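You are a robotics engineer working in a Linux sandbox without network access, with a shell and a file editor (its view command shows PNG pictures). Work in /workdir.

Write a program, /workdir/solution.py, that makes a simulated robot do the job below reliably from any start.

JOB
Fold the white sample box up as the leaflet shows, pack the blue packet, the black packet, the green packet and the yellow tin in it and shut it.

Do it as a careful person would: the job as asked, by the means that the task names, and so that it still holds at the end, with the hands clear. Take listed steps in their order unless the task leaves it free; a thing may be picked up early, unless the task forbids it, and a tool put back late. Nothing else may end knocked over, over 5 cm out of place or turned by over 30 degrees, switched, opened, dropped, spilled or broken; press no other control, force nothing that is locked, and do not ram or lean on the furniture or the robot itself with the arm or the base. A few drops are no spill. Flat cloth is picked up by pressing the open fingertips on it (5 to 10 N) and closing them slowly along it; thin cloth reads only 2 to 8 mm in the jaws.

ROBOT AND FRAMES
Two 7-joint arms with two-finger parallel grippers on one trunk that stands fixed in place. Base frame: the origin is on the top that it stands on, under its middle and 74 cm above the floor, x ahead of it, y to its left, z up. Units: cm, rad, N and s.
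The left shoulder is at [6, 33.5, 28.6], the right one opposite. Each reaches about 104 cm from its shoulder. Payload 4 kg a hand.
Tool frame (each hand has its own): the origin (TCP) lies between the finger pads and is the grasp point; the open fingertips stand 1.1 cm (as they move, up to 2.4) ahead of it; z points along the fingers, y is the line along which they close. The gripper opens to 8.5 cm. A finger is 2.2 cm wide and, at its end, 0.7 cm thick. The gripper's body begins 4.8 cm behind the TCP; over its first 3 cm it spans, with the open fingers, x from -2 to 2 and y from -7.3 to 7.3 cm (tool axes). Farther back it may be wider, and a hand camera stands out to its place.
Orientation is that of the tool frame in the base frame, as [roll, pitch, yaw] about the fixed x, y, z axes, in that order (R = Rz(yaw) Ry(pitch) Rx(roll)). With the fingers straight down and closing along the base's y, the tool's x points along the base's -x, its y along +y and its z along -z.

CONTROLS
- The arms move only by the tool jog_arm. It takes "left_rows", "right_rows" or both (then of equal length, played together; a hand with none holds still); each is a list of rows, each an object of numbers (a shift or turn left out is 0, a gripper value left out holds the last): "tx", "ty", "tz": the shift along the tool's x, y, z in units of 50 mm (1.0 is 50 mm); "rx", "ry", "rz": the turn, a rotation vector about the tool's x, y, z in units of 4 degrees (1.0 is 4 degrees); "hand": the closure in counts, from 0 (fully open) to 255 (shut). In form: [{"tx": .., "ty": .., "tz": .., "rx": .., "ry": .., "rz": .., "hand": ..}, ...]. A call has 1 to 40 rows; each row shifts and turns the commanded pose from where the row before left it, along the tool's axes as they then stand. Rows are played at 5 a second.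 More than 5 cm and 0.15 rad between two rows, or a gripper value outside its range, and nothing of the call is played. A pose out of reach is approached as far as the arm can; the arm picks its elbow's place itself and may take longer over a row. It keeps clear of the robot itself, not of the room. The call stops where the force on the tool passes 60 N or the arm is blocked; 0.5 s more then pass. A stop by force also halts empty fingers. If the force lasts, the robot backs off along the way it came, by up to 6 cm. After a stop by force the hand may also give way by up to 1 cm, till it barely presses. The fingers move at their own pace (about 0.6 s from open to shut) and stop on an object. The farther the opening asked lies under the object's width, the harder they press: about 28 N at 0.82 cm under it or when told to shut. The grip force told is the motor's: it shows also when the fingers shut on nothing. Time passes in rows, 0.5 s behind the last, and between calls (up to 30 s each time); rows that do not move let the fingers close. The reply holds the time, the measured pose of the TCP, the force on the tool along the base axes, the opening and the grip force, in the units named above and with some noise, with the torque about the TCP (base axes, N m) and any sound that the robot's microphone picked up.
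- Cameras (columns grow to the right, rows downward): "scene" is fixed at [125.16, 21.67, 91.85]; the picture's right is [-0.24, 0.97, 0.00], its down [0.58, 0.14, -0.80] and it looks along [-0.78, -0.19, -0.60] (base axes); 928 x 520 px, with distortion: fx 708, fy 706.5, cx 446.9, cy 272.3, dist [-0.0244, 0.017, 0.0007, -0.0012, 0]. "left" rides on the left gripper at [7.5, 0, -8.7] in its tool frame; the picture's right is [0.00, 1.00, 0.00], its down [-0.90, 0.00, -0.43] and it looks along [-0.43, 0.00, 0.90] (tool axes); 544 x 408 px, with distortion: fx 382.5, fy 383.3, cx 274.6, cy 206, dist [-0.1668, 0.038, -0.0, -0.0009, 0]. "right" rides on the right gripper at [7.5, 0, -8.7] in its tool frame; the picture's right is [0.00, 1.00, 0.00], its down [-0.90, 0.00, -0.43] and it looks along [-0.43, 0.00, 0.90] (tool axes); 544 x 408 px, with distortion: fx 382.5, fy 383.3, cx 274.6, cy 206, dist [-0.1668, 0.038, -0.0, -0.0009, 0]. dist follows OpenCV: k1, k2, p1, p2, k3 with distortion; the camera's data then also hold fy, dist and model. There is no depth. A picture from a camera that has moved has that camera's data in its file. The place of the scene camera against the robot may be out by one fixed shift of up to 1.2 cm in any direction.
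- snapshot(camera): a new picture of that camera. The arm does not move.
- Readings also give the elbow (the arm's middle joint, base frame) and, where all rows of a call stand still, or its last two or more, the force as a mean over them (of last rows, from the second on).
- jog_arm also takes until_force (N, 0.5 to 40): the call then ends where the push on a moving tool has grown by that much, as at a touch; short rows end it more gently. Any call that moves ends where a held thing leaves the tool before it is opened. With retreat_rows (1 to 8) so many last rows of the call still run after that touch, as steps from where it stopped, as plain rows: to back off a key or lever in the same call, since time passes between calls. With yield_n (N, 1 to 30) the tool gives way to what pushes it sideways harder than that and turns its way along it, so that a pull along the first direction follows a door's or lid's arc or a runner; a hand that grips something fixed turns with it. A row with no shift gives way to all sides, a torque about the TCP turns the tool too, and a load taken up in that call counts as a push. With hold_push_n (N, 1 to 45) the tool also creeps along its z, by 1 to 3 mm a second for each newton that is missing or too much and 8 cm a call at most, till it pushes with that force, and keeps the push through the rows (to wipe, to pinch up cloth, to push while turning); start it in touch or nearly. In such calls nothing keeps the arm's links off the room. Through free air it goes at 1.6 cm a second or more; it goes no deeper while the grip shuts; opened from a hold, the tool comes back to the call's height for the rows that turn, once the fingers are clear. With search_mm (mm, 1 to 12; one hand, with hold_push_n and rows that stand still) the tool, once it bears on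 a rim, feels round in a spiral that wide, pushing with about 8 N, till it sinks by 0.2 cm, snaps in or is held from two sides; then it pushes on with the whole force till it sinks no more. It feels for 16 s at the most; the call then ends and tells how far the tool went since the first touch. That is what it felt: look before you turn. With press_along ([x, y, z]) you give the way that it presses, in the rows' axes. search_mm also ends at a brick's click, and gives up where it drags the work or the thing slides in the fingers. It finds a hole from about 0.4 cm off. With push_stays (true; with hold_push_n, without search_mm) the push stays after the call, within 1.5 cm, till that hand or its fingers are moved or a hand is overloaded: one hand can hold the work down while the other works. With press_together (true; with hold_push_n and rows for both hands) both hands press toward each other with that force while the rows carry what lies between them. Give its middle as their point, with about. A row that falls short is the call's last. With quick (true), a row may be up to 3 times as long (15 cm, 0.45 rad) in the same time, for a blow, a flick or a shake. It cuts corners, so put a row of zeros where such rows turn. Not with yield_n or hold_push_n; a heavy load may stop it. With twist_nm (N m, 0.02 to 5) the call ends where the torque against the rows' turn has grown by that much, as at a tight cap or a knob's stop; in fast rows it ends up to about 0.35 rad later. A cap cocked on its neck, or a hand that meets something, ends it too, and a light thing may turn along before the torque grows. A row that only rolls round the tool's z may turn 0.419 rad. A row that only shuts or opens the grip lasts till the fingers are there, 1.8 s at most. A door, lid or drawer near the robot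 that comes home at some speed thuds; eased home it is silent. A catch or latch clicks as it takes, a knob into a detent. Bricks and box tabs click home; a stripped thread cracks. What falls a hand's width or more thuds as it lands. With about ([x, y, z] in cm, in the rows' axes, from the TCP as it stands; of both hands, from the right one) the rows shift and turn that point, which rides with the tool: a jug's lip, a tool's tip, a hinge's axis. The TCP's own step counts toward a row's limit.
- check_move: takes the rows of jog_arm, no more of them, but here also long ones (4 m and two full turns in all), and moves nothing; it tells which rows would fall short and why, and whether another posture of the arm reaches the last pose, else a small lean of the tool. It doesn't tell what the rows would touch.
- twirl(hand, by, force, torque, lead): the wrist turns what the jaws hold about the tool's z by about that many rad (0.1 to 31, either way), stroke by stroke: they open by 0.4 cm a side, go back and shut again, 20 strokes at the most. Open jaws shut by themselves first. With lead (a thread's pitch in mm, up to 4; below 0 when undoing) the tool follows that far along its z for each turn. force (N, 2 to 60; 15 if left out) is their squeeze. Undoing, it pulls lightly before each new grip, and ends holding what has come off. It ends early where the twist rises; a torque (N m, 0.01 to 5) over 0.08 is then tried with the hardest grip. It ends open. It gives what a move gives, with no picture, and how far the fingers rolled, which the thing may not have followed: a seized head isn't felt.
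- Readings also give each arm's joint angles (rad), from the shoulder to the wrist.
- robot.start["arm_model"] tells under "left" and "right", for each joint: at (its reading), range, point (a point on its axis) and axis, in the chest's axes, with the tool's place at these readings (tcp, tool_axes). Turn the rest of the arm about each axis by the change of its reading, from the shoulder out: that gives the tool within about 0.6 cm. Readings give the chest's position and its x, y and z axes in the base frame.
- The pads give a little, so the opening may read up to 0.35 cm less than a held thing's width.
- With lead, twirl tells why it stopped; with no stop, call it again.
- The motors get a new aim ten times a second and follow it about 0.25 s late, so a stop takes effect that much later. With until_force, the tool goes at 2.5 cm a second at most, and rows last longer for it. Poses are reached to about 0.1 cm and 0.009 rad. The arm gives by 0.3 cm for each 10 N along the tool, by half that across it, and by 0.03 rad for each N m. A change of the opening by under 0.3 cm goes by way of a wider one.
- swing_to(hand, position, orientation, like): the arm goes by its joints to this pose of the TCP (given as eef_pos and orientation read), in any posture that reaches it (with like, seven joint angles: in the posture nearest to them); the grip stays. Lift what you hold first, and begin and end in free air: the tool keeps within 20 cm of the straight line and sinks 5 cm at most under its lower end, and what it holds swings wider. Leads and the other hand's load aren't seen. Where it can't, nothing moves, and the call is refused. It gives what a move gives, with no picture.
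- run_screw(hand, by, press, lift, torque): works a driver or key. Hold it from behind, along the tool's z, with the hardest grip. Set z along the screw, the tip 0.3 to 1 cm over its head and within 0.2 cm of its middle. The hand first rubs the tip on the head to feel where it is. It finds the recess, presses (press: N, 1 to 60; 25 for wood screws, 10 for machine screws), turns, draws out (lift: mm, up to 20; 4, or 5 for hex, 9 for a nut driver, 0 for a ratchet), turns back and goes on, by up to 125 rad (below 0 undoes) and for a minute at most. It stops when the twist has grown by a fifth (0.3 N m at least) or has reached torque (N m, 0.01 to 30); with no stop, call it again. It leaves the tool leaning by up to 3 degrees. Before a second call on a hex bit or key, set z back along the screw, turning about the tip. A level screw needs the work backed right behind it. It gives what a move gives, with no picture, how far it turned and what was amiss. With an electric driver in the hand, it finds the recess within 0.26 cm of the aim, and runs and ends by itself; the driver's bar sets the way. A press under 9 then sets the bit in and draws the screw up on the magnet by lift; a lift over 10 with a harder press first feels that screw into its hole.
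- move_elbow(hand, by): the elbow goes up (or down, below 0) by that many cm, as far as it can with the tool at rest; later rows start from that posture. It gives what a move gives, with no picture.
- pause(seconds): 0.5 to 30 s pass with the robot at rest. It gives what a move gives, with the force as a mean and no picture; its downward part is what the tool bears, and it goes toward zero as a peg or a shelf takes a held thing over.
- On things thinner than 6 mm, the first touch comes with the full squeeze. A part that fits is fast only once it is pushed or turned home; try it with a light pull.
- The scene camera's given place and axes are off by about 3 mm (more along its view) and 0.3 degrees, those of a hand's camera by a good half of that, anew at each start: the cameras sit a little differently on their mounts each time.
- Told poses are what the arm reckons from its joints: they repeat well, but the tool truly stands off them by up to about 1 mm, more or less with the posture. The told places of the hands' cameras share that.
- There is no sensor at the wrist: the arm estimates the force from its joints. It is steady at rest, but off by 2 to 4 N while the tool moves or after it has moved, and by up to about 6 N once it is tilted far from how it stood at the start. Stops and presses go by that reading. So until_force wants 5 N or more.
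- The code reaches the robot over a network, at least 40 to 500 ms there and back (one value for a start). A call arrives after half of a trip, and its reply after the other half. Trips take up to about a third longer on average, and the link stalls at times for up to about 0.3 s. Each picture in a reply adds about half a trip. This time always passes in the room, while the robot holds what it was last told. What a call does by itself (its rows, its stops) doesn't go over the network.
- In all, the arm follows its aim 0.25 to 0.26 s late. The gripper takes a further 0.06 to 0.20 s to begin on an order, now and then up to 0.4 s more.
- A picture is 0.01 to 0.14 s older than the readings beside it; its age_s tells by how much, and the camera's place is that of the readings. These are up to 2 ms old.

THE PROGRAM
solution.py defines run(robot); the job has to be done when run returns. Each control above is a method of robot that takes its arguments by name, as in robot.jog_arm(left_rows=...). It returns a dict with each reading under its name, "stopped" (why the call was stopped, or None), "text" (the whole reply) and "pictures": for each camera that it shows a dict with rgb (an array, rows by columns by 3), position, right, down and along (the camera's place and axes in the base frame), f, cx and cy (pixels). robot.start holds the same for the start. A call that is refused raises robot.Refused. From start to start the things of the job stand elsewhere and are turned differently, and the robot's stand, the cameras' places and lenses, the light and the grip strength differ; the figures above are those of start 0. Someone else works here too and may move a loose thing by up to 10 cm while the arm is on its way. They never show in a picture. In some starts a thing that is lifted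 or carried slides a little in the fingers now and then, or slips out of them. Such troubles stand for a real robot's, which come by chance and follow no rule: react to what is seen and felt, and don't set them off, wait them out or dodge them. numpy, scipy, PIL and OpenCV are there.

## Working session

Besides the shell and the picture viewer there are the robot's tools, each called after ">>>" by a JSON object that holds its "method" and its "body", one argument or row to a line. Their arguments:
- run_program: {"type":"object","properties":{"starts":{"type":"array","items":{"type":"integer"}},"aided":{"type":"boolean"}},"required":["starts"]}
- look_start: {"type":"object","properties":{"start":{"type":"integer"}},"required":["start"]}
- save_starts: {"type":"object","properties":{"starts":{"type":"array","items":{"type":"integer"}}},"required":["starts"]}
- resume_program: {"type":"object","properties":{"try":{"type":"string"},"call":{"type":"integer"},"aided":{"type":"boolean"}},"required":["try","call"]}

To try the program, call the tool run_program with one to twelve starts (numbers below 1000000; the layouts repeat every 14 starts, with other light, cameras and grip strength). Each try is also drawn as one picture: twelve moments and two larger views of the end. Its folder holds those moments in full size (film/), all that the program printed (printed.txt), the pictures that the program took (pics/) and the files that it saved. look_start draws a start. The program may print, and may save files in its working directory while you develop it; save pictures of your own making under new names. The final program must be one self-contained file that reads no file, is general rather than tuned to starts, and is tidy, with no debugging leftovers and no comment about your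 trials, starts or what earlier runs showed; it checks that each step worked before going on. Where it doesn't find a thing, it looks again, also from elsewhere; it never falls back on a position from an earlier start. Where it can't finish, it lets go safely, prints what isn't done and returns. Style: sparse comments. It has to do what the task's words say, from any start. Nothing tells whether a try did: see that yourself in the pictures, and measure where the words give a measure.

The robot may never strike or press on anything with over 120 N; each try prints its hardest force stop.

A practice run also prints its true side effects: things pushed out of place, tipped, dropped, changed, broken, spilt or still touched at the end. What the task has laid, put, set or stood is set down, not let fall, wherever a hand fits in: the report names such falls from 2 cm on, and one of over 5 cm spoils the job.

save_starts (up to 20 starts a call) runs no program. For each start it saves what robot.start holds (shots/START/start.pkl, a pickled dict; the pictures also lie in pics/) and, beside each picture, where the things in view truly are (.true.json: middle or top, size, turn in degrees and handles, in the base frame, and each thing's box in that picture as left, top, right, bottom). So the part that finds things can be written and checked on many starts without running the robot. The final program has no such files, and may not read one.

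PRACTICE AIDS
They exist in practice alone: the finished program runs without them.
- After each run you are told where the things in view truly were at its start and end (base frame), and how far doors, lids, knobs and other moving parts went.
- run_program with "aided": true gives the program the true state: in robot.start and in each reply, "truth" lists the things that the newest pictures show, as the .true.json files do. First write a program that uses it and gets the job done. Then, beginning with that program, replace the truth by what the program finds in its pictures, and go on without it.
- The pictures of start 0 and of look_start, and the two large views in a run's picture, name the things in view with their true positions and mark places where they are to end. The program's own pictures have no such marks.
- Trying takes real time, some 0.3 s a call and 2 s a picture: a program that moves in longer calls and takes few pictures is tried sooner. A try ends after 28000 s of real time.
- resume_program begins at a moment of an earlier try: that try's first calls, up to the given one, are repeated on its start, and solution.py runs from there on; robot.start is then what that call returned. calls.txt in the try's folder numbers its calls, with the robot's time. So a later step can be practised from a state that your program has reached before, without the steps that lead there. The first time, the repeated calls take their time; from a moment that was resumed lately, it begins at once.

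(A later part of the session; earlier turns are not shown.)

```bash
cd /workdir; cat src/g_job.py src/dbg.py; cat dev/build.sh dev/last.sh dev/ed.py
```

```text
# ---------------------------------------------------------------- the job

SURVEY = ((30, 22, -150), (42, 14, -90), (27, 15, -10), (56, 36, 0), (36, 46, 80), (46, 10, 30))
MOST_SETBACKS = 3
RESTS = ((40, 40), (32, 22), (30, 56), (55, 45), (14, 63))


class Act:
    """Plays a step's stretches at the box's place."""

    def __init__(self, rig, choice, place, angles):
        self.rig, self.worker, self.other, self.angles = rig, choice.hand, choice.helper, angles
        self.place, self.held_at = place, place

    def work(self, poses, step=1.):
        self.rig.go(self.worker, placed(self.place, poses), step)

    def help(self, poses, step=1.):
        self.rig.go(OTHER[self.worker], placed(self.held_at, poses), step)

    def hold(self):
        self.rig.aim[OTHER[self.worker]] = self.rig.pose(OTHER[self.worker])
        self.help(self.other['press'][1:], .4)

    def settle_on(self, pose, out):
        """Corrects the box's place by where the pressing fingers really meet its edge."""
        for _ in range(4):
            miss = (to_local(self.place, self.rig.pose(self.worker)[0]) - pose[0]) @ out
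            if abs(miss) < .08:
                break
            self.place = self.place + to_base((0, 0, self.place[2]), miss * out)
            self.work([pose], .4)

    def bears(self, pose, direction):
        """Share of the intended push that meets resistance."""
        direction = to_base((0, 0, self.place[2]), direction)
        intended = self.rig.give(self.worker) @ placed(self.place, [pose])[0][3]
        return self.rig.lag(self.worker) @ direction / (intended @ direction)


class Job:
    def __init__(self, robot):
        self.rig, self.groups = Rig(robot), all_steps()
        self.place, self.angles, self.things, self.packed = None, {}, {}, {}
        self.whites, self.views, self.planner, self.rechecked = {}, [], None, None

    @property
    def box(self):
        return self.place, self.angles

    @property
    def height(self):
        return max(box_points(self.angles)[:, 2].max() + 4, 9)

    # ---- looking

    def shoot(self, camera):
        view = View(camera, self.rig.picture(camera), {h: self.rig.body(h) for h in HANDS}, self.rig.room)
        if camera in self.whites:
            view.balance(*self.whites[camera])
        return view

    def tour(self, height):
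        views = []
        for k in range(len(SURVEY)):
            goals = {}
            for hand, (x, y, azimuth) in zip(HANDS, (SURVEY[k], SURVEY[k - 2])):
                camera_side = np.r_[polar(azimuth * SIDE[hand]), 0]
                goals[hand] = np.array([x, y * SIDE[hand], height]), facing(-Z, camera_side), OPEN
            self.rig.travel(goals, height)
            views += [self.shoot(camera) for camera in HANDS + ('scene',) * (k in (1, 4))]
        return views

    def survey(self):
        views = []
        for height in (40, 36, 44):
            views += self.tour(height)
            for camera in HANDS + ('scene',):
                self.whites[camera] = guess_white([v for v in views if v.camera == camera])
            for view in views:
                view.balance(*self.whites[view.camera])
            self.place = find_box(views, {})
            roomy = Room(views, self.place, {}).roomy
            found = {name: find_thing(views, name, self.box, roomy) for name in THINGS}
            self.things = {name: place for name, (place, quality) in found.items() if quality > .3}
            seen = box_match(views, *self.box)[0] > .75
            if seen and len(self.things) == len(THINGS):
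                break
        need(seen, 'the flat box was not found')
        need(len(self.things) == len(THINGS), 'not found: ' + ', '.join(set(THINGS) - set(self.things)))
        self.rig.room = Room(views, self.place, self.things)
        self.planner = Planner(self.rig.room)
        self.look_at_box((0, 6), count=2)
        self.map_room(views + self.views)

    def map_room(self, views):
        """Looks straight down past the nearest tall things, to learn how much of the space before them is free."""
        wanted = (norm(GROUND[..., :2] - self.place[:2]) < 36) & (from_columns(GROUND) > 5) & (GROUND[..., 0] > 2)
        for left in range(3, -1, -1):
            room = self.rig.room = self.planner.room = Room(views, self.place, self.things)
            tall = GROUND[wanted & room.solid[..., 11]]
            if not left or not len(tall):
                break
            spot = tall[(norm(tall[:, :2] - self.place[:2]) - tall[:, 0] / 2).argmin()]
            wanted &= norm(GROUND - spot) > 12
            try:
                views.append(self.look(spot, spot + 10 * np.array([X, Y, -X, -Y]), height=52, tilts=(21, 14)))
            except Trouble as trouble:
                print('Setback:', trouble)

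    def bring(self, goals, poses=(), sight=None, height=0):
        """Moves hands to their goals; an idle one waits clear of the coming poses and of a line of sight."""
        if len(goals) == 1:
            (hand, goal), = goals.items()
            idle = OTHER[hand]
            busy = np.array([balls(hand, *pose[:2], OPEN)[0] for pose in (goal, *poses)])

            def clearance(pose):
                own = balls(idle, *pose[:2], OPEN)[0]
                seen = 99 if sight is None else (norm(own[:, None] - sight) - RADII[:, None]).min() - 3
                return min(apart(own, busy).min(), seen, 8) - norm(pose[0] - now[0]) / 100
            now = self.rig.pose(idle)
            rests = [(np.array([x, y * SIDE[idle], 38.]), facing(-Z, np.array([x - 6, (y - 33.5) * SIDE[idle], 0])))
                     for x, y in RESTS]
            rest = max(rests + [now] * int(now[0][2] > 28), key=clearance)
            goals = goals if rest is now else {**goals, idle: rest}
        self.rig.travel(goals, max(height, self.height))

    def look(self, focus, around, earlier=(), height=40, tilts=(18, 4, -10), toward=None):
        """A picture from above, from another side than the earlier ones."""
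        def liking(hand, pose):
            p, R = self.rig.pose(hand)
            alike = max((view.axes[0] @ pose[1][:, 1] for view in earlier), default=0)
            effort = norm(pose[0] - p) / 40 + abs(posture(hand, *pose[:2])[6] - self.rig.joints(hand)[6]) / 2
            return (toward(pose[1][:, 0]) if toward else 0) - effort - 2.5 * max(alike, -.3)
        hand, pose = self.planner.viewpoint(focus, height, tilts, liking)
        self.bring({hand: pose}, sight=np.concatenate([around + (pose[0] - around) * u for u in (.1, .35, .6, .85)]))
        return self.shoot(hand)

    def look_at_box(self, focus=(0, 0), loose=(), count=1, **manner):
        """Measures the box's place and the hinges named in loose; looks again if the picture doesn't fit."""
        views = []
        for _ in range(count + 2):
            views.append(self.look(to_base(self.place, (*focus, 0)), to_base(self.place, box_points(self.angles, 8)),
                                   views, toward=lambda side: abs(side[:2] @ polar(self.place[2])), **manner))
            if len(views) < count:
                continue
            place, angles = fit_box(views, self.place, self.angles, loose)
            if box_match(views, place, angles)[0] < .8:
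                place = find_box(views, self.angles, norm(GROUND[..., :2] - self.place[:2]) < 16)
                place, angles = fit_box(views, place, self.angles, loose)
            if box_match(views, place, angles)[0] >= .8:
                break
        need(box_match(views, place, angles)[0] > .65, 'the box does not look as it should')
        self.place, self.angles, self.views = place, angles, views
        for name, at in self.things.items():
            if in_view(views, name, at) and fit_thing(views, name, at, self.box)[1] < .3:
                self.find(name)

    def find(self, name):
        """Looks for a thing near its last place, then all over the table."""
        last, views = self.things[name] * [1, 1, 0], []
        ring = last + 10 * np.array([X, Y, -X, -Y])
        for attempt in range(4):
            views += [self.look(last, ring, views)] if attempt < 2 else self.tour(40)
            place, quality = find_thing(views, name, self.box, self.rig.room.roomy & (
                norm(GROUND - last) < (22 if attempt < 2 else 200)))
            if quality > (.5 if attempt == 0 else .3):
                self.things[name] = place
                return
        raise Trouble(f'the {name} is not to be found')

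    def box_stayed(self, hand):
        """Refines the box's place from a hovering hand, unless the box seems to have been moved."""
        near, before = [self.shoot(hand)], self.place
        share = box_match(near, *self.box)[0]
        other = fit_box(near, *self.box, step=1.5)[0]
        if share > .7 and (displaced(before, other) < 1 or box_match(near, other, self.angles)[0] < share + .08):
            self.place = fit_box(self.views + near, *self.box, step=.2)[0]
        elif self.rechecked is None or displaced(before, self.rechecked) > .6:
            self.look_at_box((0, 6))
            self.rechecked = before
            return False
        return True

    # ---- moving things

    def others(self, name):
        packed = {other: np.r_[to_base(self.place, at * [1, 1, 0])[:2], at[2] + self.place[2]]
                  for other, at in self.packed.items()}
        return {other: at for other, at in {**self.things, **packed}.items() if other != name}

    def obstacles(self, name):
        box = to_base(self.place, box_points(self.angles, 1))
        tops = [edge_points(np.array_split(solid(other, at), 2)[1], .7)
                for other, at in self.others(name).items()]
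        return cKDTree(np.concatenate([box[box[:, 2] > 1]] + tops))

    def carry(self, name, hand, grasp, target, level=0.):
        """Picks a thing up and sets it down at target. False if it was not where it had been seen."""
        rig, source = self.rig, self.things[name]

        def at(place, z, gap=None):
            return placed(place, [(grasp.p + z * Z, grasp.R, gap)])[0]
        self.bring({hand: at(source, 7, grasp.opening)}, [at(source, 0), at((source + target) / 2, 7), at(target, 0)])
        seen, quality = fit_thing([self.shoot(hand)], name, source, self.box)
        seen[2] = source[2] + wrap(2 * (seen[2] - source[2])) / 2
        if quality < .3 or norm(seen[:2] - source[:2]) > 1.5 or abs(seen[2] - source[2]) > 15:
            self.find(name)
            return False
        self.planner.doubts[name, hand, grasp.R.tobytes()] += 1
        on_card = CARD * on_grid([to_base(self.place, mid) for mid, _ in panels(self.angles).values()])
        rig.go(hand, [at(seen, 7)], 2)
        rig.lower(hand, at(seen, from_grid(on_card, seen[None])[0]))
        held = rig.grip(hand, grasp.width - 1)
        need(held > grasp.width - .7, f'the {name} is not between the fingers')
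        rig.carrying, self.things[name] = hand, seen
        try:
            rig.travel({hand: at(target, 7.2)}, 10, straight=True)
            need(rig.gap(hand) > held - .4, f'the {name} slipped out')
            rig.play({hand: [at(target, level)]}, .5, until_force=8)
            need(rig.pose(hand)[0][2] < at(target, level)[0][2] + 2.2, f'the {name} does not go down')
        finally:
            self.things[name] = np.r_[rig.pose(hand)[0][:2], target[2]]
        rig.grip(hand, grasp.width + .8)
        rig.carrying, self.things[name] = None, target
        rig.rise(hand, self.height + 1)
        self.planner.doubts[name, hand, grasp.R.tobytes()] -= 1
        return True

    def spots(self, name, zones):
        """Free places for a thing on the table, and their merits. zones: points to keep off, most urgent first."""
        room, radius = self.rig.room, norm(footprint(name)).max()
        points = GROUND[::2, ::2].reshape(-1, 3)
        points = points[(from_grid(room.inland, points) > 3.5) & (room.free(points) > radius + 2)
                        & (from_columns(points) > radius + 3)]
        spare = np.min([from_thing(*other, points) - radius for other in self.others(name).items()], 0).clip(max=5)
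        away = np.array([cKDTree(zone[:, :2]).query(points[:, :2])[0] - radius for zone in zones])
        merits = (4 * np.cumprod(away > 1.5, 0).mean(0) + 3 * (away.min(0) > 1.5) + np.clip(away.min(0), 0, 9) / 4
                  + spare / 3 + np.minimum(from_grid(room.inland, points), 7) / 3
                  + np.minimum(room.free(points), 10) / 4 - np.maximum(12 - points[:, 0], 0) / 3
                  - norm(points[:, :2] - self.things[name][:2]) / 40)
        good = (spare > 1) & (away[:2].min(0) > 1.2)
        yaws = np.arange(0, 360, 30)
        return (points[good, None] + yaws[:, None] * Z).reshape(-1, 3), merits[good].repeat(len(yaws))

    def park(self, name, zones):
        zones = [to_base(self.place, box_points(self.angles, 2))] + zones
        move = self.planner.transfer(name, self.things[name], *self.spots(name, zones), self.obstacles(name), 9)
        need(move, f'the {name} cannot be put aside')
        self.carry(name, *move)

    def slots(self, name):
        """Places for a thing in the box, and their merits."""
        local = np.array([(*SLOTS[name], yaw) for yaw in (90, 270)] + list(itertools.product(
            np.arange(-6, 6.1), np.arange(-5, 5.1), range(0, 360, 90))))
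        outline = edge_points(np.array_split(solid(name, np.zeros(3)), 2)[0], 1)
        inside = (abs(spread(outline, local)[..., :2] - (0, .3)) < (7.8, 6.7)).all((1, 2))
        places = np.c_[to_base(self.place, local * [1, 1, 0])[:, :2], local[:, 2] + self.place[2]]
        for other, at in self.others(name).items():
            inside &= from_thing(other, at, spread(outline, places)).min(1) > .4
        merits = -1.5 * norm(local[:, :2] - SLOTS[name]) - 3 * (local[:, 2] % 180 == 0) * ('tin' not in name)
        return places[inside], merits[inside]

    def pack(self, name):
        slots, merits = self.slots(name)
        obstacles = self.obstacles(name)
        need(len(slots), f'there is no room for the {name}')
        move = self.planner.transfer(name, self.things[name], slots, merits, obstacles, 2.6)
        if not move:
            return self.hand_over(name, slots[np.argsort(-merits)[:8]], obstacles)
        if not self.carry(name, *move, CARD):
            return False
        self.look_at_box()
        place, quality = fit_thing(self.views, name, self.things[name], self.box)
        self.things[name] = place
        need((abs(to_local(self.place, solid(name, place))[:, :2]) < (8.8, 8)).all(), f'the {name} is not in the box')
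        self.packed[name] = np.r_[to_local(self.place, place * [1, 1, 0])[:2], self.things.pop(name)[2] - self.place[2]]
        return True

    def hand_over(self, name, slots, obstacles):
        """Sets a thing down where a hand that reaches into the box can take it."""
        box = to_base(self.place, box_points(self.angles, 2))
        spots, merits = self.spots(name, [box])
        onward = np.full(len(spots), -np.inf)
        for grasp, hand in itertools.product([g for g in grasps(name) if g.drawback < .6], HANDS):
            if self.planner.can_hold(hand, grasp, grasp.width + .8, slots, obstacles).max() > 0:
                onward = np.maximum(onward, self.planner.can_hold(hand, grasp, grasp.opening, spots, obstacles))
        move = self.planner.transfer(name, self.things[name], spots, merits + 2 * onward, obstacles, 9)
        need(move, f'no hand can bring the {name} to the box')
        self.carry(name, *move)

    def in_the_way(self, points, places):
        hits = touching(self.things, points, places)
        return [name for name, hit in zip(self.things, hits.any(0)) if hit]

    def relocate(self):
        """Slides the box some way toward a better place, or first puts aside what lies in its path."""
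        path, held, options = self.planner.relocation(self.groups, *self.box, self.things)
        points = box_points(self.angles, 2)
        blocked = touching(self.things, points, path).any(1)
        free = np.argmax(blocked[1:]) if blocked[1:].any() else len(path) - 1
        runs = np.minimum(np.cumprod(held, 0).sum(0) - 1, min(free, 10) if is_flat(self.angles) else free)
        if free < min(3, len(path) - 1):
            name = self.in_the_way(points, path[free + 1][None])[0]
            return self.park(name, list(spread(points, path[free + 1:])))
        best = np.argmax([run - 2 * way.drawback - 9 * (run < 1) - self.planner.doubts[hand, way.foot]
                          for run, (way, hand) in zip(runs, options)])
        (way, hand), path = options[best], path[:runs[best] + 1]
        self.slide(hand, way, path)

    def slide(self, hand, way, path):
        rig = self.rig
        self.bring({hand: placed(self.place, [way.hover])[0]}, [placed(at, way['take'])[0] for at in path[::2]])
        if not self.box_stayed(hand):
            return
        rig.go(hand, placed(self.place, [way.hover]), 2)
        rig.lower(hand, placed(self.place, way['take'])[0])
        rig.go(hand, placed(self.place, way['hold'] * 3), .5)
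        path = np.r_[[self.place], ndimage.uniform_filter1d(path, 3, 0)[1:-1], path[-1:]]
        try:
            rig.go(hand, [placed(at, way['hold'])[0] for at in path], 1, .06)
        finally:
            p, R = rig.pose(hand)
            self.place = min(path, key=lambda at: norm(to_base(at, way['hold'][0][0]) - p)
                             + 10 * norm(turn_between(to_base(at, p, way['hold'][0][1])[1], R)))
        rig.go(hand, placed(self.place, way['take'] * 3 + [way.hover]), 2)
        self.look_at_box((0, 6))

    # ---- folding

    def fold(self, choice):
        step, ways = choice.step, {OTHER[choice.hand]: choice.helper, choice.hand: choice.work}
        ways = {hand: way for hand, way in ways.items() if way}
        zone = np.concatenate([step.sweep(self.angles)] + [way.low() for way in ways.values()])
        for name in self.in_the_way(zone, self.place[None]):
            return self.park(name, [to_base(self.place, zone)])
        self.bring({hand: placed(self.place, [way.hover])[0] for hand, way in ways.items()},
                   placed(self.place, choice.work.keys))
        if not self.box_stayed(choice.hand):
            return False
        self.planner.doubts[choice] += 1
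        for hand, way in ways.items():
            self.rig.go(hand, placed(self.place, [way.hover]), 2)
            self.rig.lower(hand, placed(self.place, way.poses[:1])[0])
        step.perform(Act(self.rig, choice, *self.box), choice.work)
        self.angles = {**self.angles, **step.goal}
        for hand in reversed(ways):
            self.rig.rise(hand, self.height)
        self.look_at_box(step.focus, step.measured, **step.manner)
        need(self.angles[step.name] >= step.least, f'the fold stands at only {self.angles[step.name]} degrees')
        return True

    def let_go(self):
        rig = self.rig
        for hand in HANDS:
            rig.aim[hand] = rig.pose(hand)
            if rig.pose(hand)[0][2] > 25:
                continue
            if rig.carrying == hand and rig.reading[hand + '_gripper_force'] > 8:
                rig.play({hand: [raised((*rig.aim[hand], None), 2.6 - rig.aim[hand][0][2])]}, .5, until_force=8)
            rig.play({hand: [(*rig.aim[hand], min(rig.gap(hand) + 1.2, OPEN))] * 3})
        rig.carrying = None
        for hand in HANDS:
            rig.rise(hand, self.height + 3)

    def advance(self):
        steps = self.groups[0]
        choice = self.planner.choose(steps, *self.box)
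        if not choice:
            return self.relocate()
        if self.pack(choice.step.name) if isinstance(choice.step, Pack) else self.fold(choice):
            steps.remove(choice.step)
            self.groups = [group for group in self.groups if group]
            return True

    def withdraw(self):
        self.let_go()
        self.rig.travel({hand: ready(hand) for hand in HANDS}, self.height)

    def run(self):
        self.survey()
        setbacks, idle, upset = 0, 0, False
        while self.groups:
            need(idle < 20, 'the work makes no headway')
            try:
                if upset:
                    self.withdraw()
                    self.look_at_box((0, 4), [name for step in self.groups[0] for name in step.goal], 2)
                setbacks, idle, upset = (0, 0, False) if self.advance() else (setbacks, idle + 1, False)
            except Trouble as trouble:
                print('Setback:', trouble)
                setbacks, upset = setbacks + 1, True
                need(setbacks < MOST_SETBACKS, trouble)


def run(robot):
    job = Job(robot)
    try:
        job.run()
        print('The box is folded, packed and shut.')
    except Trouble as trouble:
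        print(f'Stopped, as {trouble}. Not done:', ', '.join(str(step.name) for group in job.groups for step in group))
    try:
        job.withdraw()
    except Trouble as trouble:
        print('The hands could not draw back all the way:', trouble)


# ======== development only
import pickle, time, os, traceback, builtins
np.set_printoptions(precision=2, suppress=True, linewidth=170)
TRUTH, NCALL, JOB, T0 = {}, [0], [None], time.time()
def log(*a):
    with open('log.txt', 'a') as f: builtins.print(*a, file=f)
def print(*a): log('##', *a); builtins.print(*a)
SHORT = {('side',-1):'left side',('side',1):'right side','front':'front wall','top':'wall top','inner':'inner wall','back':'back wall','lid':'lid','flap':'flap'}
def nm(k): return k if isinstance(k, str) else k[0][0] + ''.join('-+'[x > 0] for x in k[1:])
_call = Rig.call
def call(self, control, **kw):
    NCALL[0] += 1
    r = _call(self, control, **kw)
    if r.get('truth') and r.get('pictures'):
        self.fresh = {t['name'].replace('white sample box ', ''): t for t in r['truth']}; TRUTH.update(self.fresh)
    extra = [l for l in r['text'].split('\n') if l and not l.startswith(('left_', 'right_', 'clock', 'chest', 'left joints allow', 'right joints allow', 'taken', 'stops so far'))]
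    if extra and control != 'move_elbow': log('     >>', NCALL[0], control, ' | '.join(extra).split('; the commanded')[0][:150])
    return r
Rig.call = call
def true_place():
    t = TRUTH.get('inside')
    if t: return np.r_[(np.array(t['top']) - to_base((0, 0, t['yaw']), (0, .17, 0)))[:2], t['yaw']]
def state(job):
    s = 'at %s' % np.round(np.r_[job.place[:2], wrap(job.place[2])], 1); tp = true_place()
    if tp is not None: s += ' err %s %.1f' % (to_local(tp, job.place * [1, 1, 0])[:2], wrap(job.place[2] - tp[2]))
    return s
def true_angles(skip=()):
    return ' '.join('%s=%.0f' % (''.join(w[0] for w in k.split()) + ('ng' if 'wing' in k else ''), v['now']) for k, v in sorted(TRUTH.items()) if 'now' in v and abs(v['now']) > 1 and not any(w in k for w in skip))
def wrapm(cls, name, before=None, after=None):
    f = getattr(cls, name)
    def g(self, *a, **k):
        if before: before(self, *a, **k)
        r = f(self, *a, **k)
        if after: after(self, r, *a, **k)
        return r
    setattr(cls, name, g)
def stamp(j): return '[%d %.0fs %.0fr]' % (NCALL[0], j.rig.reading['clock'], time.time() - T0)
KEEP = []
_init = View.__init__
def vinit(self, camera, picture, bodies, room=None):
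    self.raw = (camera, picture, bodies); _init(self, camera, picture, bodies, room)
View.__init__ = vinit
def looked(j, r, focus=None, loose=(), *a, **k):
    log('   look', state(j), 'm%.2f' % box_match(j.views, *j.box)[0], 'n%d' % len(j.views), *['%s=%d' % (nm(n), j.angles[n]) for n in loose], '|', true_angles(('ear', 'side') if j.angles.get('front', 0) > 80 else ()) if loose else '')
    pickle.dump(([v.raw for v in j.views], j.place, j.angles, loose, dict(TRUTH), j.whites), open('look%03d.pkl' % NCALL[0], 'wb'))
def save(j):
    pickle.dump(dict(room=j.rig.room.__dict__, place=j.place, angles=j.angles, things=j.things, packed=j.packed, whites=j.whites, views=[v.raw for v in j.views], todo=[s.name for g in j.groups for s in g]), open('state%03d.pkl' % NCALL[0], 'wb'))
def therr(j, n): return '' if n not in TRUTH or n not in j.things else 'err %s' % (j.things[n][:2] - TRUTH[n]['centre'][:2])
wrapm(Job, 'look_at_box', None, looked)
wrapm(Job, 'advance', save)
wrapm(Job, 'survey', None, lambda j, r: log(stamp(j), 'survey', state(j), *['%s %s' % (n[:3], np.round(p).astype(int)) for n, p in j.things.items()]))
wrapm(Job, 'fold', lambda j, c: log(stamp(j), 'FOLD', nm(c.step.name), c.hand, c.step.works.index(c.work), c.work.helpers.index(c.helper)))
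wrapm(Job, 'slide', lambda j, h, w, p: log(stamp(j), 'SLIDE', h, np.round(w.poses[0][0]), w.drawback, 'to', np.round(np.r_[p[-1][:2], wrap(p[-1][2])], 1), len(p)))
wrapm(Job, 'carry', lambda j, n, h, g, t, l=0: log(stamp(j), 'PACK' if l else 'PARK', n, h, 'db%.1f' % g.drawback, np.round(j.things[n]), '->', np.round(t), therr(j, n)))
wrapm(Job, 'find', None, lambda j, r, n: log('   found', n, np.round(j.things[n]), therr(j, n)))
wrapm(Job, 'box_stayed', None, lambda j, r, h: log('   hover', r, state(j)) if not r else None)
wrapm(Act, 'settle_on', None, lambda a, r, p, o: log('   settle %.2f' % (to_local(a.held_at, a.place * [1, 1, 0]) @ o)))
wrapm(Act, 'bears', None, lambda a, r, p, d: log('   bears %.2f' % r))
_survey = Job.survey
def survey(self):
    if RESUME:
        d = pickle.load(open(RESUME, 'rb')); room = Room.__new__(Room); room.__dict__.update(d['room'])
        self.rig.room, self.planner = room, Planner(room)
        self.place, self.angles, self.things, self.packed, self.whites = (d[k] for k in ('place', 'angles', 'things', 'packed', 'whites'))
        self.views = [View(*raw, room) for raw in d['views']]
        for v in self.views: v.balance(*self.whites[v.camera])
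        self.groups = [g for g in ([s for s in g if s.name in d['todo']] for g in self.groups) if g]
        NCALL[0] = int(RESUME[-7:-4])
    else: _survey(self)
Job.survey = survey
_adv = Job.advance
def adv(self):
    if STOP and STOP not in [s.name for g in self.groups for s in g]: save(self); self.groups = []; return True
    return _adv(self)
Job.advance = adv
_rinit = Rig.__init__
def rinit(self, robot):
    if 'left_eef_pos' not in robot.start: robot.start.update(robot.pause(seconds=.5)); NCALL[0] += 1
    _rinit(self, robot)
Rig.__init__ = rinit
_run = run
def run(robot):
    try: _run(robot)
    except Exception: log(traceback.format_exc()); raise
    log('END', '%.0fr' % (time.time() - T0), true_angles())
# build.sh [final | RESUME STOP]
cd /workdir/src
cat a_base.py b_rig.py c_model.py d_vision.py e_steps.py f_plan.py g_job.py > ../solution.py
if [ "$1" != final ]; then cat dbg.py >> ../solution.py; echo "RESUME, STOP = ${1:-None}, ${2:-None}" >> ../solution.py; fi
python3 -m py_compile ../solution.py; rm -rf ../__pycache__
cd /workdir/runs; date; n=$(ls -d */ | tail -1 | cut -c1-3); for d in ${n}_*/; do echo "== $d"; cat $d/log.txt | cut -c1-${1:-220}; done
def sub(f,a,b,n=1):
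    p='/workdir/src/'+f; s=open(p).read()
    assert s.count(a)>=1,(f,a)
    assert n==0 or s.count(a)==n,(f,a,s.count(a))
    open(p,'w').write(s.replace(a,b))
def cut(f,a,b,new):
    p='/workdir/src/'+f; s=open(p).read(); i=s.index(a); j=s.index(b,i) if b else len(s)
    open(p,'w').write(s[:i]+new+s[j:])
```

```bash
cd /workdir; grep -n "def ear" -A45 dev/steps.py; ls runs | tail; ls runs/034_start7 runs/034_start7/film runs/034_start7/pics
```

```text
26:def ear(g,h,sx,sy,gap=2.6,v1=-3.3):
27-    def P(a,xs,z=1.3,u=.55,v=-.6):
28-        e=sy*Y*cos(a)-sx*X*sin(a); d=-sy*Y*sin(a)-sx*X*cos(a); R=facing(-Z,-d*xs)
29-        return g.at(np.array([sx*(8.65+u+1.1*cos(a)+.35*sin(a)),sy*(7.33+v),z])+e*(gap+.7)/2,R,gap)
30-    def j7(xs):
31-        q=g.kin[h].ik(*P(45,xs)[:2],g.q(h),15); return abs((q[6]+np.pi)%(2*np.pi)-np.pi)
32-    xs=min((1,-1),key=j7)
33-    g.travel({h:P(0,xs,7,3)},7)
34-    g.go(h,[P(0,xs,u=3),P(0,xs,u=1.5)],2)
35-    g.go(h,[P(a,xs) for a in np.linspace(0,45,4)],.6,.1); g.angles(tag='45')
36-    g.go(h,[P(a,xs) for a in np.linspace(60,90,3)],.6,.1); g.angles(tag='90')
37-    g.go(h,[P(90,xs,v=v1)],.6); g.wait(1.5); g.show(h); g.angles(tag='over')
38-    g.go(h,[P(90,xs,v=0),P(90,xs,v=2.5),P(90,xs,7,v=2.8)],1.2); g.angles(tag='rest')
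39-def front_up(g,h):
40-    out=-Y; o=np.array([0,-7.66,0]); L=5.53; N=11; m=5.44
41-    def P(u,z,t=0,F=(0,0,0)):
42-        R=facing(down(-out,t),out); return g.at(o+u*out+z*Z,R,off=-1.1*R[:,0],F=F)
43-    rad_=lambda a:out*cos(a)+Z*sin(a); tan_=lambda a:Z*cos(a)-out*sin(a)
44-    arc=lambda a,r:(m+r*cos(a)+.15*sin(a),.15+r*sin(a)-.15*cos(a))
45-    def show(tag): g.show(h,tag); g.angles()
46-    yield P(m+L+.8,1)
47-    g.go(h,[P(m+L+.7,0,0,-2*Z),P(m+L,0,0,-2*Z),P(m+L,0,0,-N*out-2*Z)],.4); show('pre')
48-    g.go(h,[P(*arc(a,L),0,-N*rad_(a)+2*tan_(a)) for a in(4,15,28,42,52)],.35); show('52')
49-    g.go(h,[P(*arc(25,L)),P(m+L+.5,1.5),P(m+L+1,5)],1); show('rest')
50-    yield
51-def pull_up(g,h,ys=1):
52-    out=-Y; o=np.array([0,-7.66,0])
53-    def P(u,z,t,gap,k=1,cmd=None):
54-        R=frame(down(-out,t),out*ys)
55-        return g.at(o+u*out+z*Z,R,gap,off=k*R[:,1]*ys*gap/2,cmd=cmd)
56-    def show(tag): g.show(h,tag); g.angles()
57-    g.travel({h:P(11.8,4,25,4.5)},8)
58-    g.go(h,[P(11.6,.45,25,4.5)],1.5)
59-    g.go(h,[P(10.3,.5,25,4.5),P(8.6,1.7,25,4.5)],.5); show('ramp')
60-    def Q(a,t,gap=0,cmd=None): return P(5.12*cos(a)+.25+2.45*sin(t),.15+5.12*sin(a)+2.45*cos(t),t,gap,0,cmd)
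61-    g.go(h,[Q(0,25)]*4,.5); show('pinch')
62-    g.go(h,[Q(a,25-a*.33) for a in(15,30,45)],.6); show('45')
63-    g.go(h,[Q(a,25-a*.33) for a in(60,75,92)],.6); g.wait(2); show('90')
64-    g.go(h,[Q(75,10),Q(55,25)],.8); g.go(h,[Q(55,25,0,4.3)]*3); g.go(h,[P(9,13,22,4.3,0)],2); show('free')
65-def roll(g,h,ys=1):
66-    out=-Y; o=np.array([0,-7.66,0])
67-    def P(u,z,t,gap=None,cmd=None,F=(0,0,0)):
68-        gap=gap or (.15-u)/cos(t); R=frame(down(-out,t),out*ys)
69-        return g.at(o+u*out+z*Z,R,gap,off=-R[:,1]*ys*gap/2,cmd=cmd,F=F)
70-    def show(tag): g.show(h,tag); g.angles()
71-    g.travel({h:P(8.5,7.3,22,4.3)},12)
032_start4
032_start5
032_start6
032_start8
032_start9
033_start10
033_start7
034_start10
034_start4
034_start7
runs/034_start7:
calls.txt
film
film.png
log.txt
look025.pkl
look053.pkl
look072.pkl
look082.pkl
look087.pkl
look097.pkl
look102.pkl
look113.pkl
pics
printed.txt
solution.py
state031.pkl
state053.pkl
state072.pkl
state087.pkl
state102.pkl

runs/034_start7/film:
00_0s.png
01_21s.png
02_36s.png
03_69s.png
04_94s.png
05_107s.png
06_134s.png
07_154s.png
08_188s.png
09_227s.png
10_256s.png
11_302s.png

runs/034_start7/pics:
000_left.json
000_left.png
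000_right.json
000_right.png
000_scene.json
000_scene.png
005_left.json
005_left.png
006_right.json
006_right.png
008_left.json
008_left.png
009_right.json
009_right.png
010_scene.json
010_scene.png
013_left.json
013_left.png
014_right.json
014_right.png
016_left.json
016_left.png
017_right.json
017_right.png
020_left.json
020_left.png
021_right.json
021_right.png
022_scene.json
022_scene.png
024_left.json
024_left.png
025_right.json
025_right.png
028_left.json
028_left.png
031_left.json
031_left.png
033_left.json
033_left.png
036_left.json
036_left.png
038_left.json
038_left.png
042_left.json
042_left.png
067_left.json
067_left.png
070_right.json
070_right.png
091_left.json
091_left.png
093_left.json
093_left.png
103_left.json
103_left.png
106_left.json
106_left.png
109_left.json
109_left.png
111_left.json
111_left.png
120_left.json
120_left.png
124_left.json
124_left.png
126_left.json
126_left.png
130_right.json
130_right.png
139_left.json
139_left.png
```

```bash
cd /workdir; cat runs/034_start7/log.txt | cut -c1-220; sed -n 68,90p runs/034_start7/calls.txt | cut -c1-260; sed -n 1,25p dev/steps.py; grep -n "def at" -A10 dev/lib2.py; grep -n "def facing" -A6 dev/lib2.py
```

```text
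   look at [ 52.4  13.5 177.4] err [-0.15 -0.03] 0.4 m1.00 n2 | 
[31 79s 89r] survey at [ 52.4  13.5 177.4] err [-0.15 -0.03] 0.4 blu [45 43 -4] bla [43 56 21] gre [ 54  51 156] yel [62 45  0]
[31 79s 89r] FOLD s- left 0 8
   settle -0.65
   bears 0.83
   look at [ 51.7  13.3 177.7] err [-0.14 -0.  ] -0.3 m1.00 n1 s-=80 | ls=80
[53 137s 154r] FOLD s+ right 0 7
   settle -0.26
   bears 0.80
   look at [ 52.2  13.4 178.3] err [-0.19  0.1 ] 0.3 m1.00 n1 s+=81 | ls=80 rs=80
[72 191s 215r] FOLD e-- left 1 0
   look at [  47.9    8.9 -179.2] err [-0.14  0.11] -0.2 m1.00 n1 e--=1 | lfe=1 ls=80 rs=80
## Setback: the fold stands at only 1 degrees
   look at [  47.9    8.9 -179.2] err [-0.07  0.04] -0.2 m1.00 n2 e--=1 e-+=0 e+-=-1 e++=-2 | lfe=1 ls=80 rs=80
[87 227s 255r] FOLD e-- left 0 0
   look at [  43.8    4.3 -176.8] err [-0.13  0.07] 0.2 m1.00 n1 e--=1 | lfe=1 ls=80 rs=80
## Setback: the fold stands at only 1 degrees
   look at [  43.8    4.2 -176.7] err [-0.11  0.14] 0.3 m1.00 n2 e--=1 e-+=0 e+-=-1 e++=-2 | lfe=1 ls=80 rs=80
[102 265s 301r] FOLD e-+ right 0 0
   look at [  38.9    6.7 -174.2] err [-0.04  0.12] -0.2 m1.00 n1 e-+=2 | lbe=2 lfe=1 ls=80 rs=80
## Setback: the fold stands at only 2 degrees
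## Stopped, as the fold stands at only 2 degrees. Not done: ('ear', -1, -1), ('ear', -1, 1), ('ear', 1, -1), ('ear', 1, 1), inner, front, ('wing', -1), ('wing', 1), flap, blue packet, black packet, green packet, yellow t
END 343r lbe=2 lfe=1 ls=80 rs=80
68 178.4 s jog_arm
69 179.8 s jog_arm
70 187.8 s jog_arm
71 191.2 s jog_arm
72 191.2 s snapshot
73 194.9 s jog_arm
74 195.0 s snapshot
75 196.1 s jog_arm
76 199.3 s jog_arm
77 200.3 s jog_arm
78 205.9 s jog_arm
79 208.0 s pause
80 210.8 s jog_arm
81 214.7 s jog_arm
82 214.8 s snapshot
83 218.7 s jog_arm
84 221.8 s jog_arm
85 221.9 s snapshot
86 226.6 s jog_arm
87 226.7 s snapshot
88 231.6 s jog_arm
89 231.7 s snapshot
90 232.9 s jog_arm
def down(d,t):
    """fingers' direction when the tool leans back from push direction d by t degrees"""
    return np.array(d,float)*sin(t)-Z*cos(t)
def fold(g,h,o,out,L,end,dwell,N=11,xs=1,gap=8.5):
    o=np.array(o,float)
    def P(u,z,t=0,F=(0,0,0)):
        R=facing(down(-out,t),out*xs); return g.at(o+u*out+z*Z,R,gap,off=-1.1*xs*R[:,0],F=F)
    rad_=lambda a:out*cos(a)+Z*sin(a); tan_=lambda a:Z*cos(a)-out*sin(a)
    arc=lambda a,r:(r*cos(a)+.15*sin(a),.15+r*sin(a)-.15*cos(a))
    def show(tag): g.show(h,tag); g.angles()
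    yield P(L+.8,1)
    g.go(h,[P(L+.7,0,0,-2*Z),P(L,0,0,-2*Z),P(L,0,0,-N*out-2*Z)],.4); show('pre')
    g.go(h,[P(*arc(a,L),0,-N*rad_(a)+3*tan_(a)) for a in(4,15,30)],.35); show('up')
    g.go(h,[P(*arc(12,L)),P(L+.5,.6),P(L+.5,0)],.6); show('rest')
    c=lambda a:(L*cos(a),L*(sin(a)-sin(8)))
    g.go(h,[P(L,0,0,-8*out)]+[P(*c(a),0,-8*rad_(a)+3*tan_(a)) for a in(25,42)],.45); show('40')
    g.go(h,[P(L*cos(60),.6*L,8,-4*out),P(*arc(90,.7*L),12,-5*out)],.6); show('90')
    g.go(h,[P(*arc(a,.72*L),np.clip(165-a,0,12),7*tan_(a)) for a in np.linspace(105,end,5)],.6); g.wait(dwell); show('over')
    g.go(h,[P(*arc(a,.75*L),12) for a in(145,120) if a<end]+[P(*arc(90,.8*L),12),P(2,.9*L,12),P(2.5,8,12)],1.2); show('done')
    yield
def sides(g,hands):
    for sg in(-1,1):
        w,h=hands[sg],hands[-sg]
        f=fold(g,w,(sg*8.65,0,0),sg*X,5.1,138,6); H=g.at((-sg*5,0,.3),facing(-Z,-sg*X))
        g.travel({w:next(f),h:(H[0]+Z,*H[1:])},8); g.hold(h,H,32); g.show(h,'hold'); next(f); g.lift(h); g.box()
107:    def at(s,pt,R,gap=8.5,off=(0,0,0),cmd=None,F=(0,0,0)):
108-        """pose that puts the fingertip point (+off, box axes) at pt; R in box axes"""
109-        return s.W(*(np.array(pt,float)-off-R[:,2]*tipz(gap))),s.B@R,gap if cmd is None else cmd,s.V(*F)
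110-    def angles(s,cam='scene',tag=''):
111-        s.snap(cam); t=s.fresh.get('white sample box',{})
112-        log('   ANG',tag,' '.join('%s=%.0f'%(''.join(w[0] for w in k.split())+('ng' if 'wing' in k else ''),v['now']) for k,v in sorted(s.fresh.items()) if 'now' in v and abs(v['now'])>1 and not any(w in k for w in s.mute)),'|',t.get('centre'),t.get('yaw'),t.get('tilt'))
113-    def show(s,h,tag=''):
114-        p,R=s.pose(h); log(tag,h[0],'t',s.r['clock'],'p',s.B.T@(p-s.c),'err',s.B.T@(s.cmd[h][0]-p),'F',np.round(s.B.T@s.force(h)),'gap',s.r[h+'_finger_gap'])
115-    def hold(s,h,tg,F=30):
116-        s.go(h,[(tg[0]+.5*Z,*tg[1:3])]); s.go(h,[tg[:3],(*tg[:3],-F*Z)],.4)
117-    def lift(s,h,z=9):
14:def facing(z,x):
15-    return frame(z,np.cross(z,x))
16-def rv(v): return cv2.Rodrigues(np.asarray(v,float))[0]
17-def logm(R): return Rot.from_matrix(R).as_rotvec()
18-def tipz(gap): return np.sqrt(5.7**2-(gap/2-.55)**2)-3.29
19-def cnt(gap): return float(np.clip(255*(1-gap/8.5),0,255))
20-class Kin:
```

View /workdir/runs/034_start7/film.png

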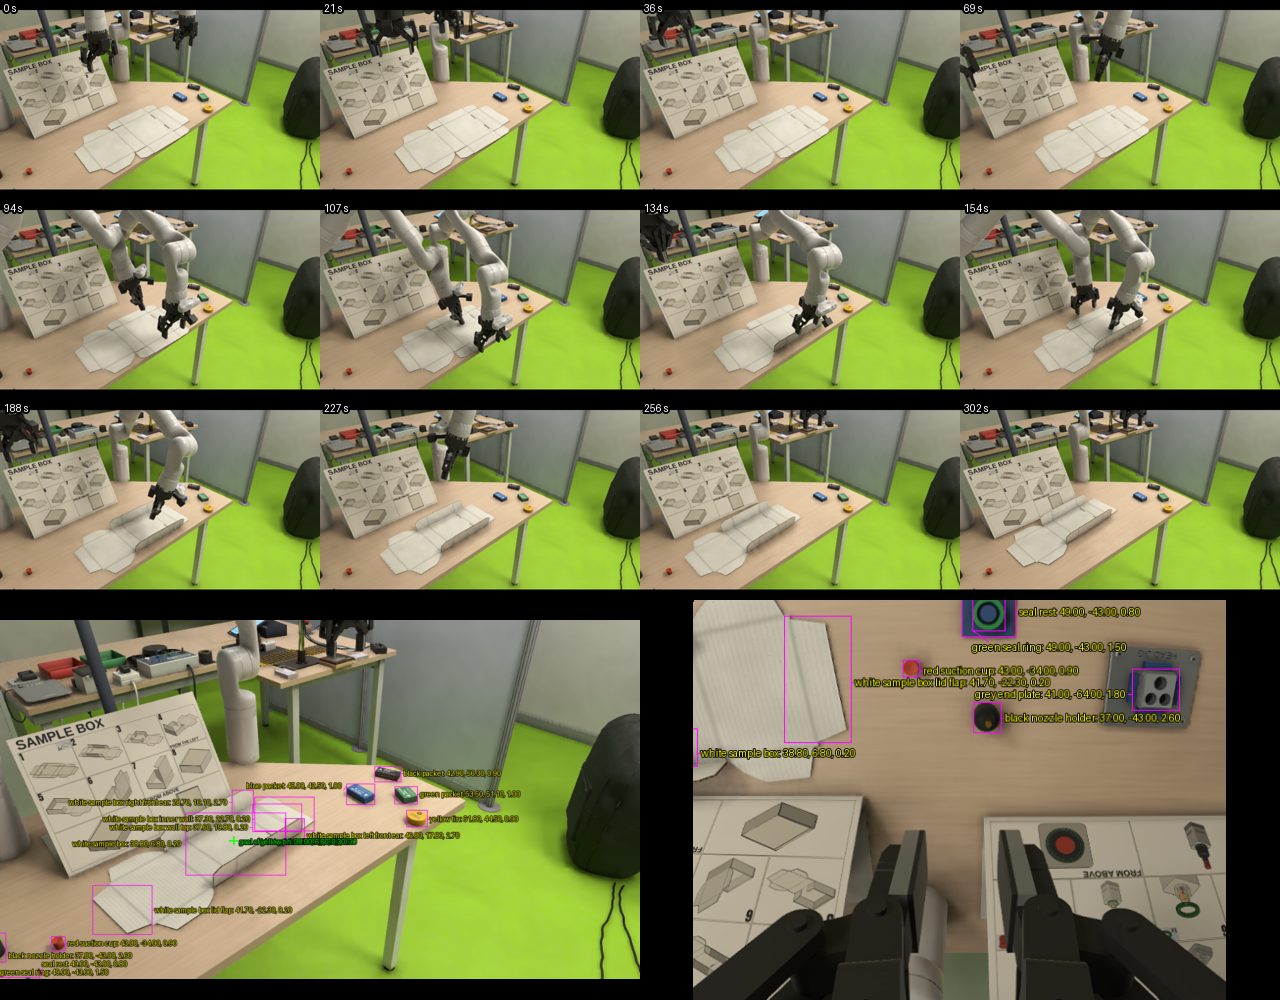

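```bash
cd /workdir; grep -n "ear(" -B3 -A3 dev/*.py | grep -v "^--" | head -60; grep -l "ear(g" runs/*/solution.py | head -20
```

```text
dev/e8.py-21-        g.snap(l)
dev/e8.py-22-        g.go(l,[P(0,-22,6)]); g.angles()
dev/e8.py-23-    elif n==21:
dev/e8.py:24:        L={a:near(g,a,-Z,V(0,1,0)) for a in(h,l)}; sg={l:-1,h:1}
dev/e8.py-25-        P=lambda a,x,z:(W(sg[a]*(x+1.1),2,z+1.06),L[a])
dev/e8.py-26-        z0=touch(h,lambda x,y,z:P(h,x,z),14.4,0); log('z0',z0)
dev/e8.py-27-        g.go(l,[P(l,14.4,8),P(l,14.4,z0+.05)],4); g.go(h,[P(h,14.4,z0+.05)])
dev/e8.py-30-        go2(g,{a:[P(a,14.5,z0+2)] for a in(h,l)},.5); g.angles()
dev/e8.py-31-    else:
dev/e8.py-32-        hold(-1,4,45); g.angles(); g.box()
dev/e8.py:33:        L=near(g,l,-Z,V(0,1,0))
dev/e8.py-34-        P=lambda x,y,z:(W(x+1.1,y,z+1.06),L)
dev/e8.py-35-        z0=touch(l,P,14.3,-2.5); log('z0',z0)
dev/e8.py-36-        g.go(l,[P(12.5,-2.5,z0+.05)],.3); g.show(l,'pre'); g.show(h); g.angles()
dev/lib1.py-111-        if r['stopped']: g.sync(h)
dev/lib1.py-112-        else: g.cmd[h]=rr[h][1]
dev/lib1.py-113-    return r
dev/lib1.py:114:def near(g,h,z,y):
dev/lib1.py-115-    A=frame(z,y); B=frame(z,-np.asarray(y)); R=g.cmd[h][1]
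dev/lib1.py-116-    return A if np.trace(R.T@A)>np.trace(R.T@B) else B
dev/lib1.py-117-fl=lambda v:[float(x) for x in v]
dev/steps.py-23-        w,h=hands[sg],hands[-sg]
dev/steps.py-24-        f=fold(g,w,(sg*8.65,0,0),sg*X,5.1,138,6); H=g.at((-sg*5,0,.3),facing(-Z,-sg*X))
dev/steps.py-25-        g.travel({w:next(f),h:(H[0]+Z,*H[1:])},8); g.hold(h,H,32); g.show(h,'hold'); next(f); g.lift(h); g.box()
dev/steps.py:26:def ear(g,h,sx,sy,gap=2.6,v1=-3.3):
dev/steps.py-27-    def P(a,xs,z=1.3,u=.55,v=-.6):
dev/steps.py-28-        e=sy*Y*cos(a)-sx*X*sin(a); d=-sy*Y*sin(a)-sx*X*cos(a); R=facing(-Z,-d*xs)
dev/steps.py-29-        return g.at(np.array([sx*(8.65+u+1.1*cos(a)+.35*sin(a)),sy*(7.33+v),z])+e*(gap+.7)/2,R,gap)
dev/steps_v1.py-23-        w,h=hands[sg],hands[-sg]
dev/steps_v1.py-24-        f=fold(g,w,(sg*8.65,0,0),sg*X,5.1,138,6); H=g.at((-sg*5,0,.3),facing(-Z,-sg*X))
dev/steps_v1.py-25-        g.travel({w:next(f),h:(H[0]+Z,*H[1:])},8); g.hold(h,H,32); g.show(h,'hold'); next(f); g.lift(h); g.box()
dev/steps_v1.py:26:def ear(g,h,sx,sy,gap=2.6,v1=-3.3):
dev/steps_v1.py-27-    def P(a,xs,z=1.3,u=.55,v=-.6):
dev/steps_v1.py-28-        e=sy*Y*cos(a)-sx*X*sin(a); d=-sy*Y*sin(a)-sx*X*cos(a); R=facing(-Z,-d*xs)
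dev/steps_v1.py-29-        return g.at(np.array([sx*(8.65+u+1.1*cos(a)+.35*sin(a)),sy*(7.33+v),z])+e*(gap+.7)/2,R,gap)
runs/011_start21/solution.py
runs/011_start35/solution.py
runs/011_start7/solution.py
runs/012_start7/solution.py
runs/013_start7/solution.py
runs/014_start7/solution.py
runs/015_start7/solution.py
runs/016_start7/solution.py
runs/017_start7/solution.py
runs/018_start7/solution.py
runs/019_start7/solution.py
runs/020_start7/solution.py
runs/021_start7/solution.py
runs/022_start7/solution.py
runs/023_start7/solution.py
runs/024_start7/solution.py
runs/025_start7/solution.py
runs/026_start7/solution.py
runs/027_start7/solution.py
runs/028_start7/solution.py
```

```bash
cd /workdir; for r in 011_start7 012_start7 013_start7; do echo == $r; grep -n "^def run" -A22 runs/$r/solution.py; done; grep -n "ANG\|over\|hold" runs/011_start7/log.txt | head -50 | cut -c1-200
```

```text
== 011_start7
118:def run(robot):
119-    g=Rig(robot); g.box(); W,V=g.W,g.V; n=which(robot); log('start',n)
120-    h,l='right','left'
121-    def hold(x,y,F):
122-        H=frame(V(0,-np.sin(rad(20)),-np.cos(rad(20))),Y)
123-        g.go(h,[(W(x,y,9),H,255),(W(x,y,2.6),H)],4)
124-        g.go(h,[g.cmd[h]]*4,hold_push_n=F,push_stays=True,press_along=fl(H.T@-Z)); g.show(h,'hold')
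125-    def touch(a,P,x,y):
126-        g.go(a,[P(x,y,8),P(x,y,.8)],4,.14); g.go(a,[P(x,y,-1)],.2,until_force=5); g.show(a,'table')
127-        return g.pose(a)[0][2]-P(x,y,0)[0][2]
128-    if n==7:
129-        hold(0,4,30); g.angles(); g.box()
130-        L=frame(-Z,V(1,0,0))
131-        if L[1,0]<0: L=frame(-Z,V(-1,0,0))
132-        P=lambda x,y,z:(W(x,y-1.1,z+1.06),L)
133-        z0=touch(l,P,0,-19.2); log('z0',z0)
134-        g.go(l,[P(0,-18.2,z0+.05)],.3); g.show(l,'pre'); g.show(h)
135-        for a in(3,6,10,15,22,30,45):
136-            r=10.97-.45
137-            g.go(l,[P(0,-7.66-r*np.cos(rad(a)),z0+10.97*np.sin(rad(a)))],.5); g.show(l,a); g.angles()
138-        g.snap(l)
139-        g.go(l,[P(0,-22,6)]); g.angles()
140-    elif n==21:
== 012_start7
142:def run(robot):
143-    g=Rig(robot)
144-    squeeze(g,{-1:'left',1:'right'},1.5,8.65,5.1,141,7); g.box(); log('call',g.calls-1,g.q('left'),g.q('right'))
145-    R=frame(-Z,Y) if (g.B@frame(-Z,Y))[0,0]<0 else frame(-Z,-Y)
146-    g.hold('right',g.at((0,19.5,.3),R)); g.show('right'); log('call',g.calls-1)
147-    ear(g,'left',-1,-1); ear(g,'left',1,-1)
== 013_start7
145:def run(robot):
146-    g=Rig(robot)
147-    squeeze(g,{-1:'left',1:'right'},1.5,8.65,5.1,141,7); g.box(); log('call',g.calls-1,g.q('left'),g.q('right'))
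148-    if min(g.truth[k]['now'] for k in('left side','right side'))<60: return
149-    R=frame(-Z,Y) if (g.B@frame(-Z,Y))[0,0]<0 else frame(-Z,-Y)
150-    g.hold('right',g.at((0,19.5,.3),R)); g.show('right'); log('call',g.calls-1)
151-    ear(g,'left',-1,-1); ear(g,'left',1,-1)
2:hold right t 3.8 p [-0.08  3.95  2.55] cmd-p [0.08 0.05 0.05] F [ 3.94  8.23 21.21] gap 0.0 gf 17.8
3:   ANG {} [52.3, 13.6, 0.2] 177.0 0
10:   ANG {'wall top': 0.8, 'front wall': 2.0} [52.4, 13.6, 0.2] 177.0 0
12:   ANG {'inner wall': 2.1, 'wall top': 2.4, 'front wall': 3.3} [52.4, 13.6, 0.2] 177.0 0
14:   ANG {'inner wall': 4.5, 'wall top': 5.0, 'front wall': 4.9} [52.4, 13.6, 0.2] 177.0 0
16:   ANG {'inner wall': 7.0, 'wall top': 7.7, 'front wall': 7.8} [52.4, 13.6, 0.1] 177.0 0
18:   ANG {'inner wall': 10.4, 'wall top': 11.3, 'front wall': 11.3} [52.4, 13.6, 0.1] 177.0 0
20:   ANG {'inner wall': -1.1, 'wall top': -0.9, 'front wall': 1.0} [52.4, 13.6, 0.2] 177.0 0
22:   ANG {'inner wall': -1.1, 'wall top': -0.9, 'front wall': 1.0} [52.4, 13.6, 0.2] 177.0 0
23:   ANG {'inner wall': -1.1, 'wall top': -0.9, 'front wall': 1.0} [52.4, 13.6, 0.2] 177.0 0
```

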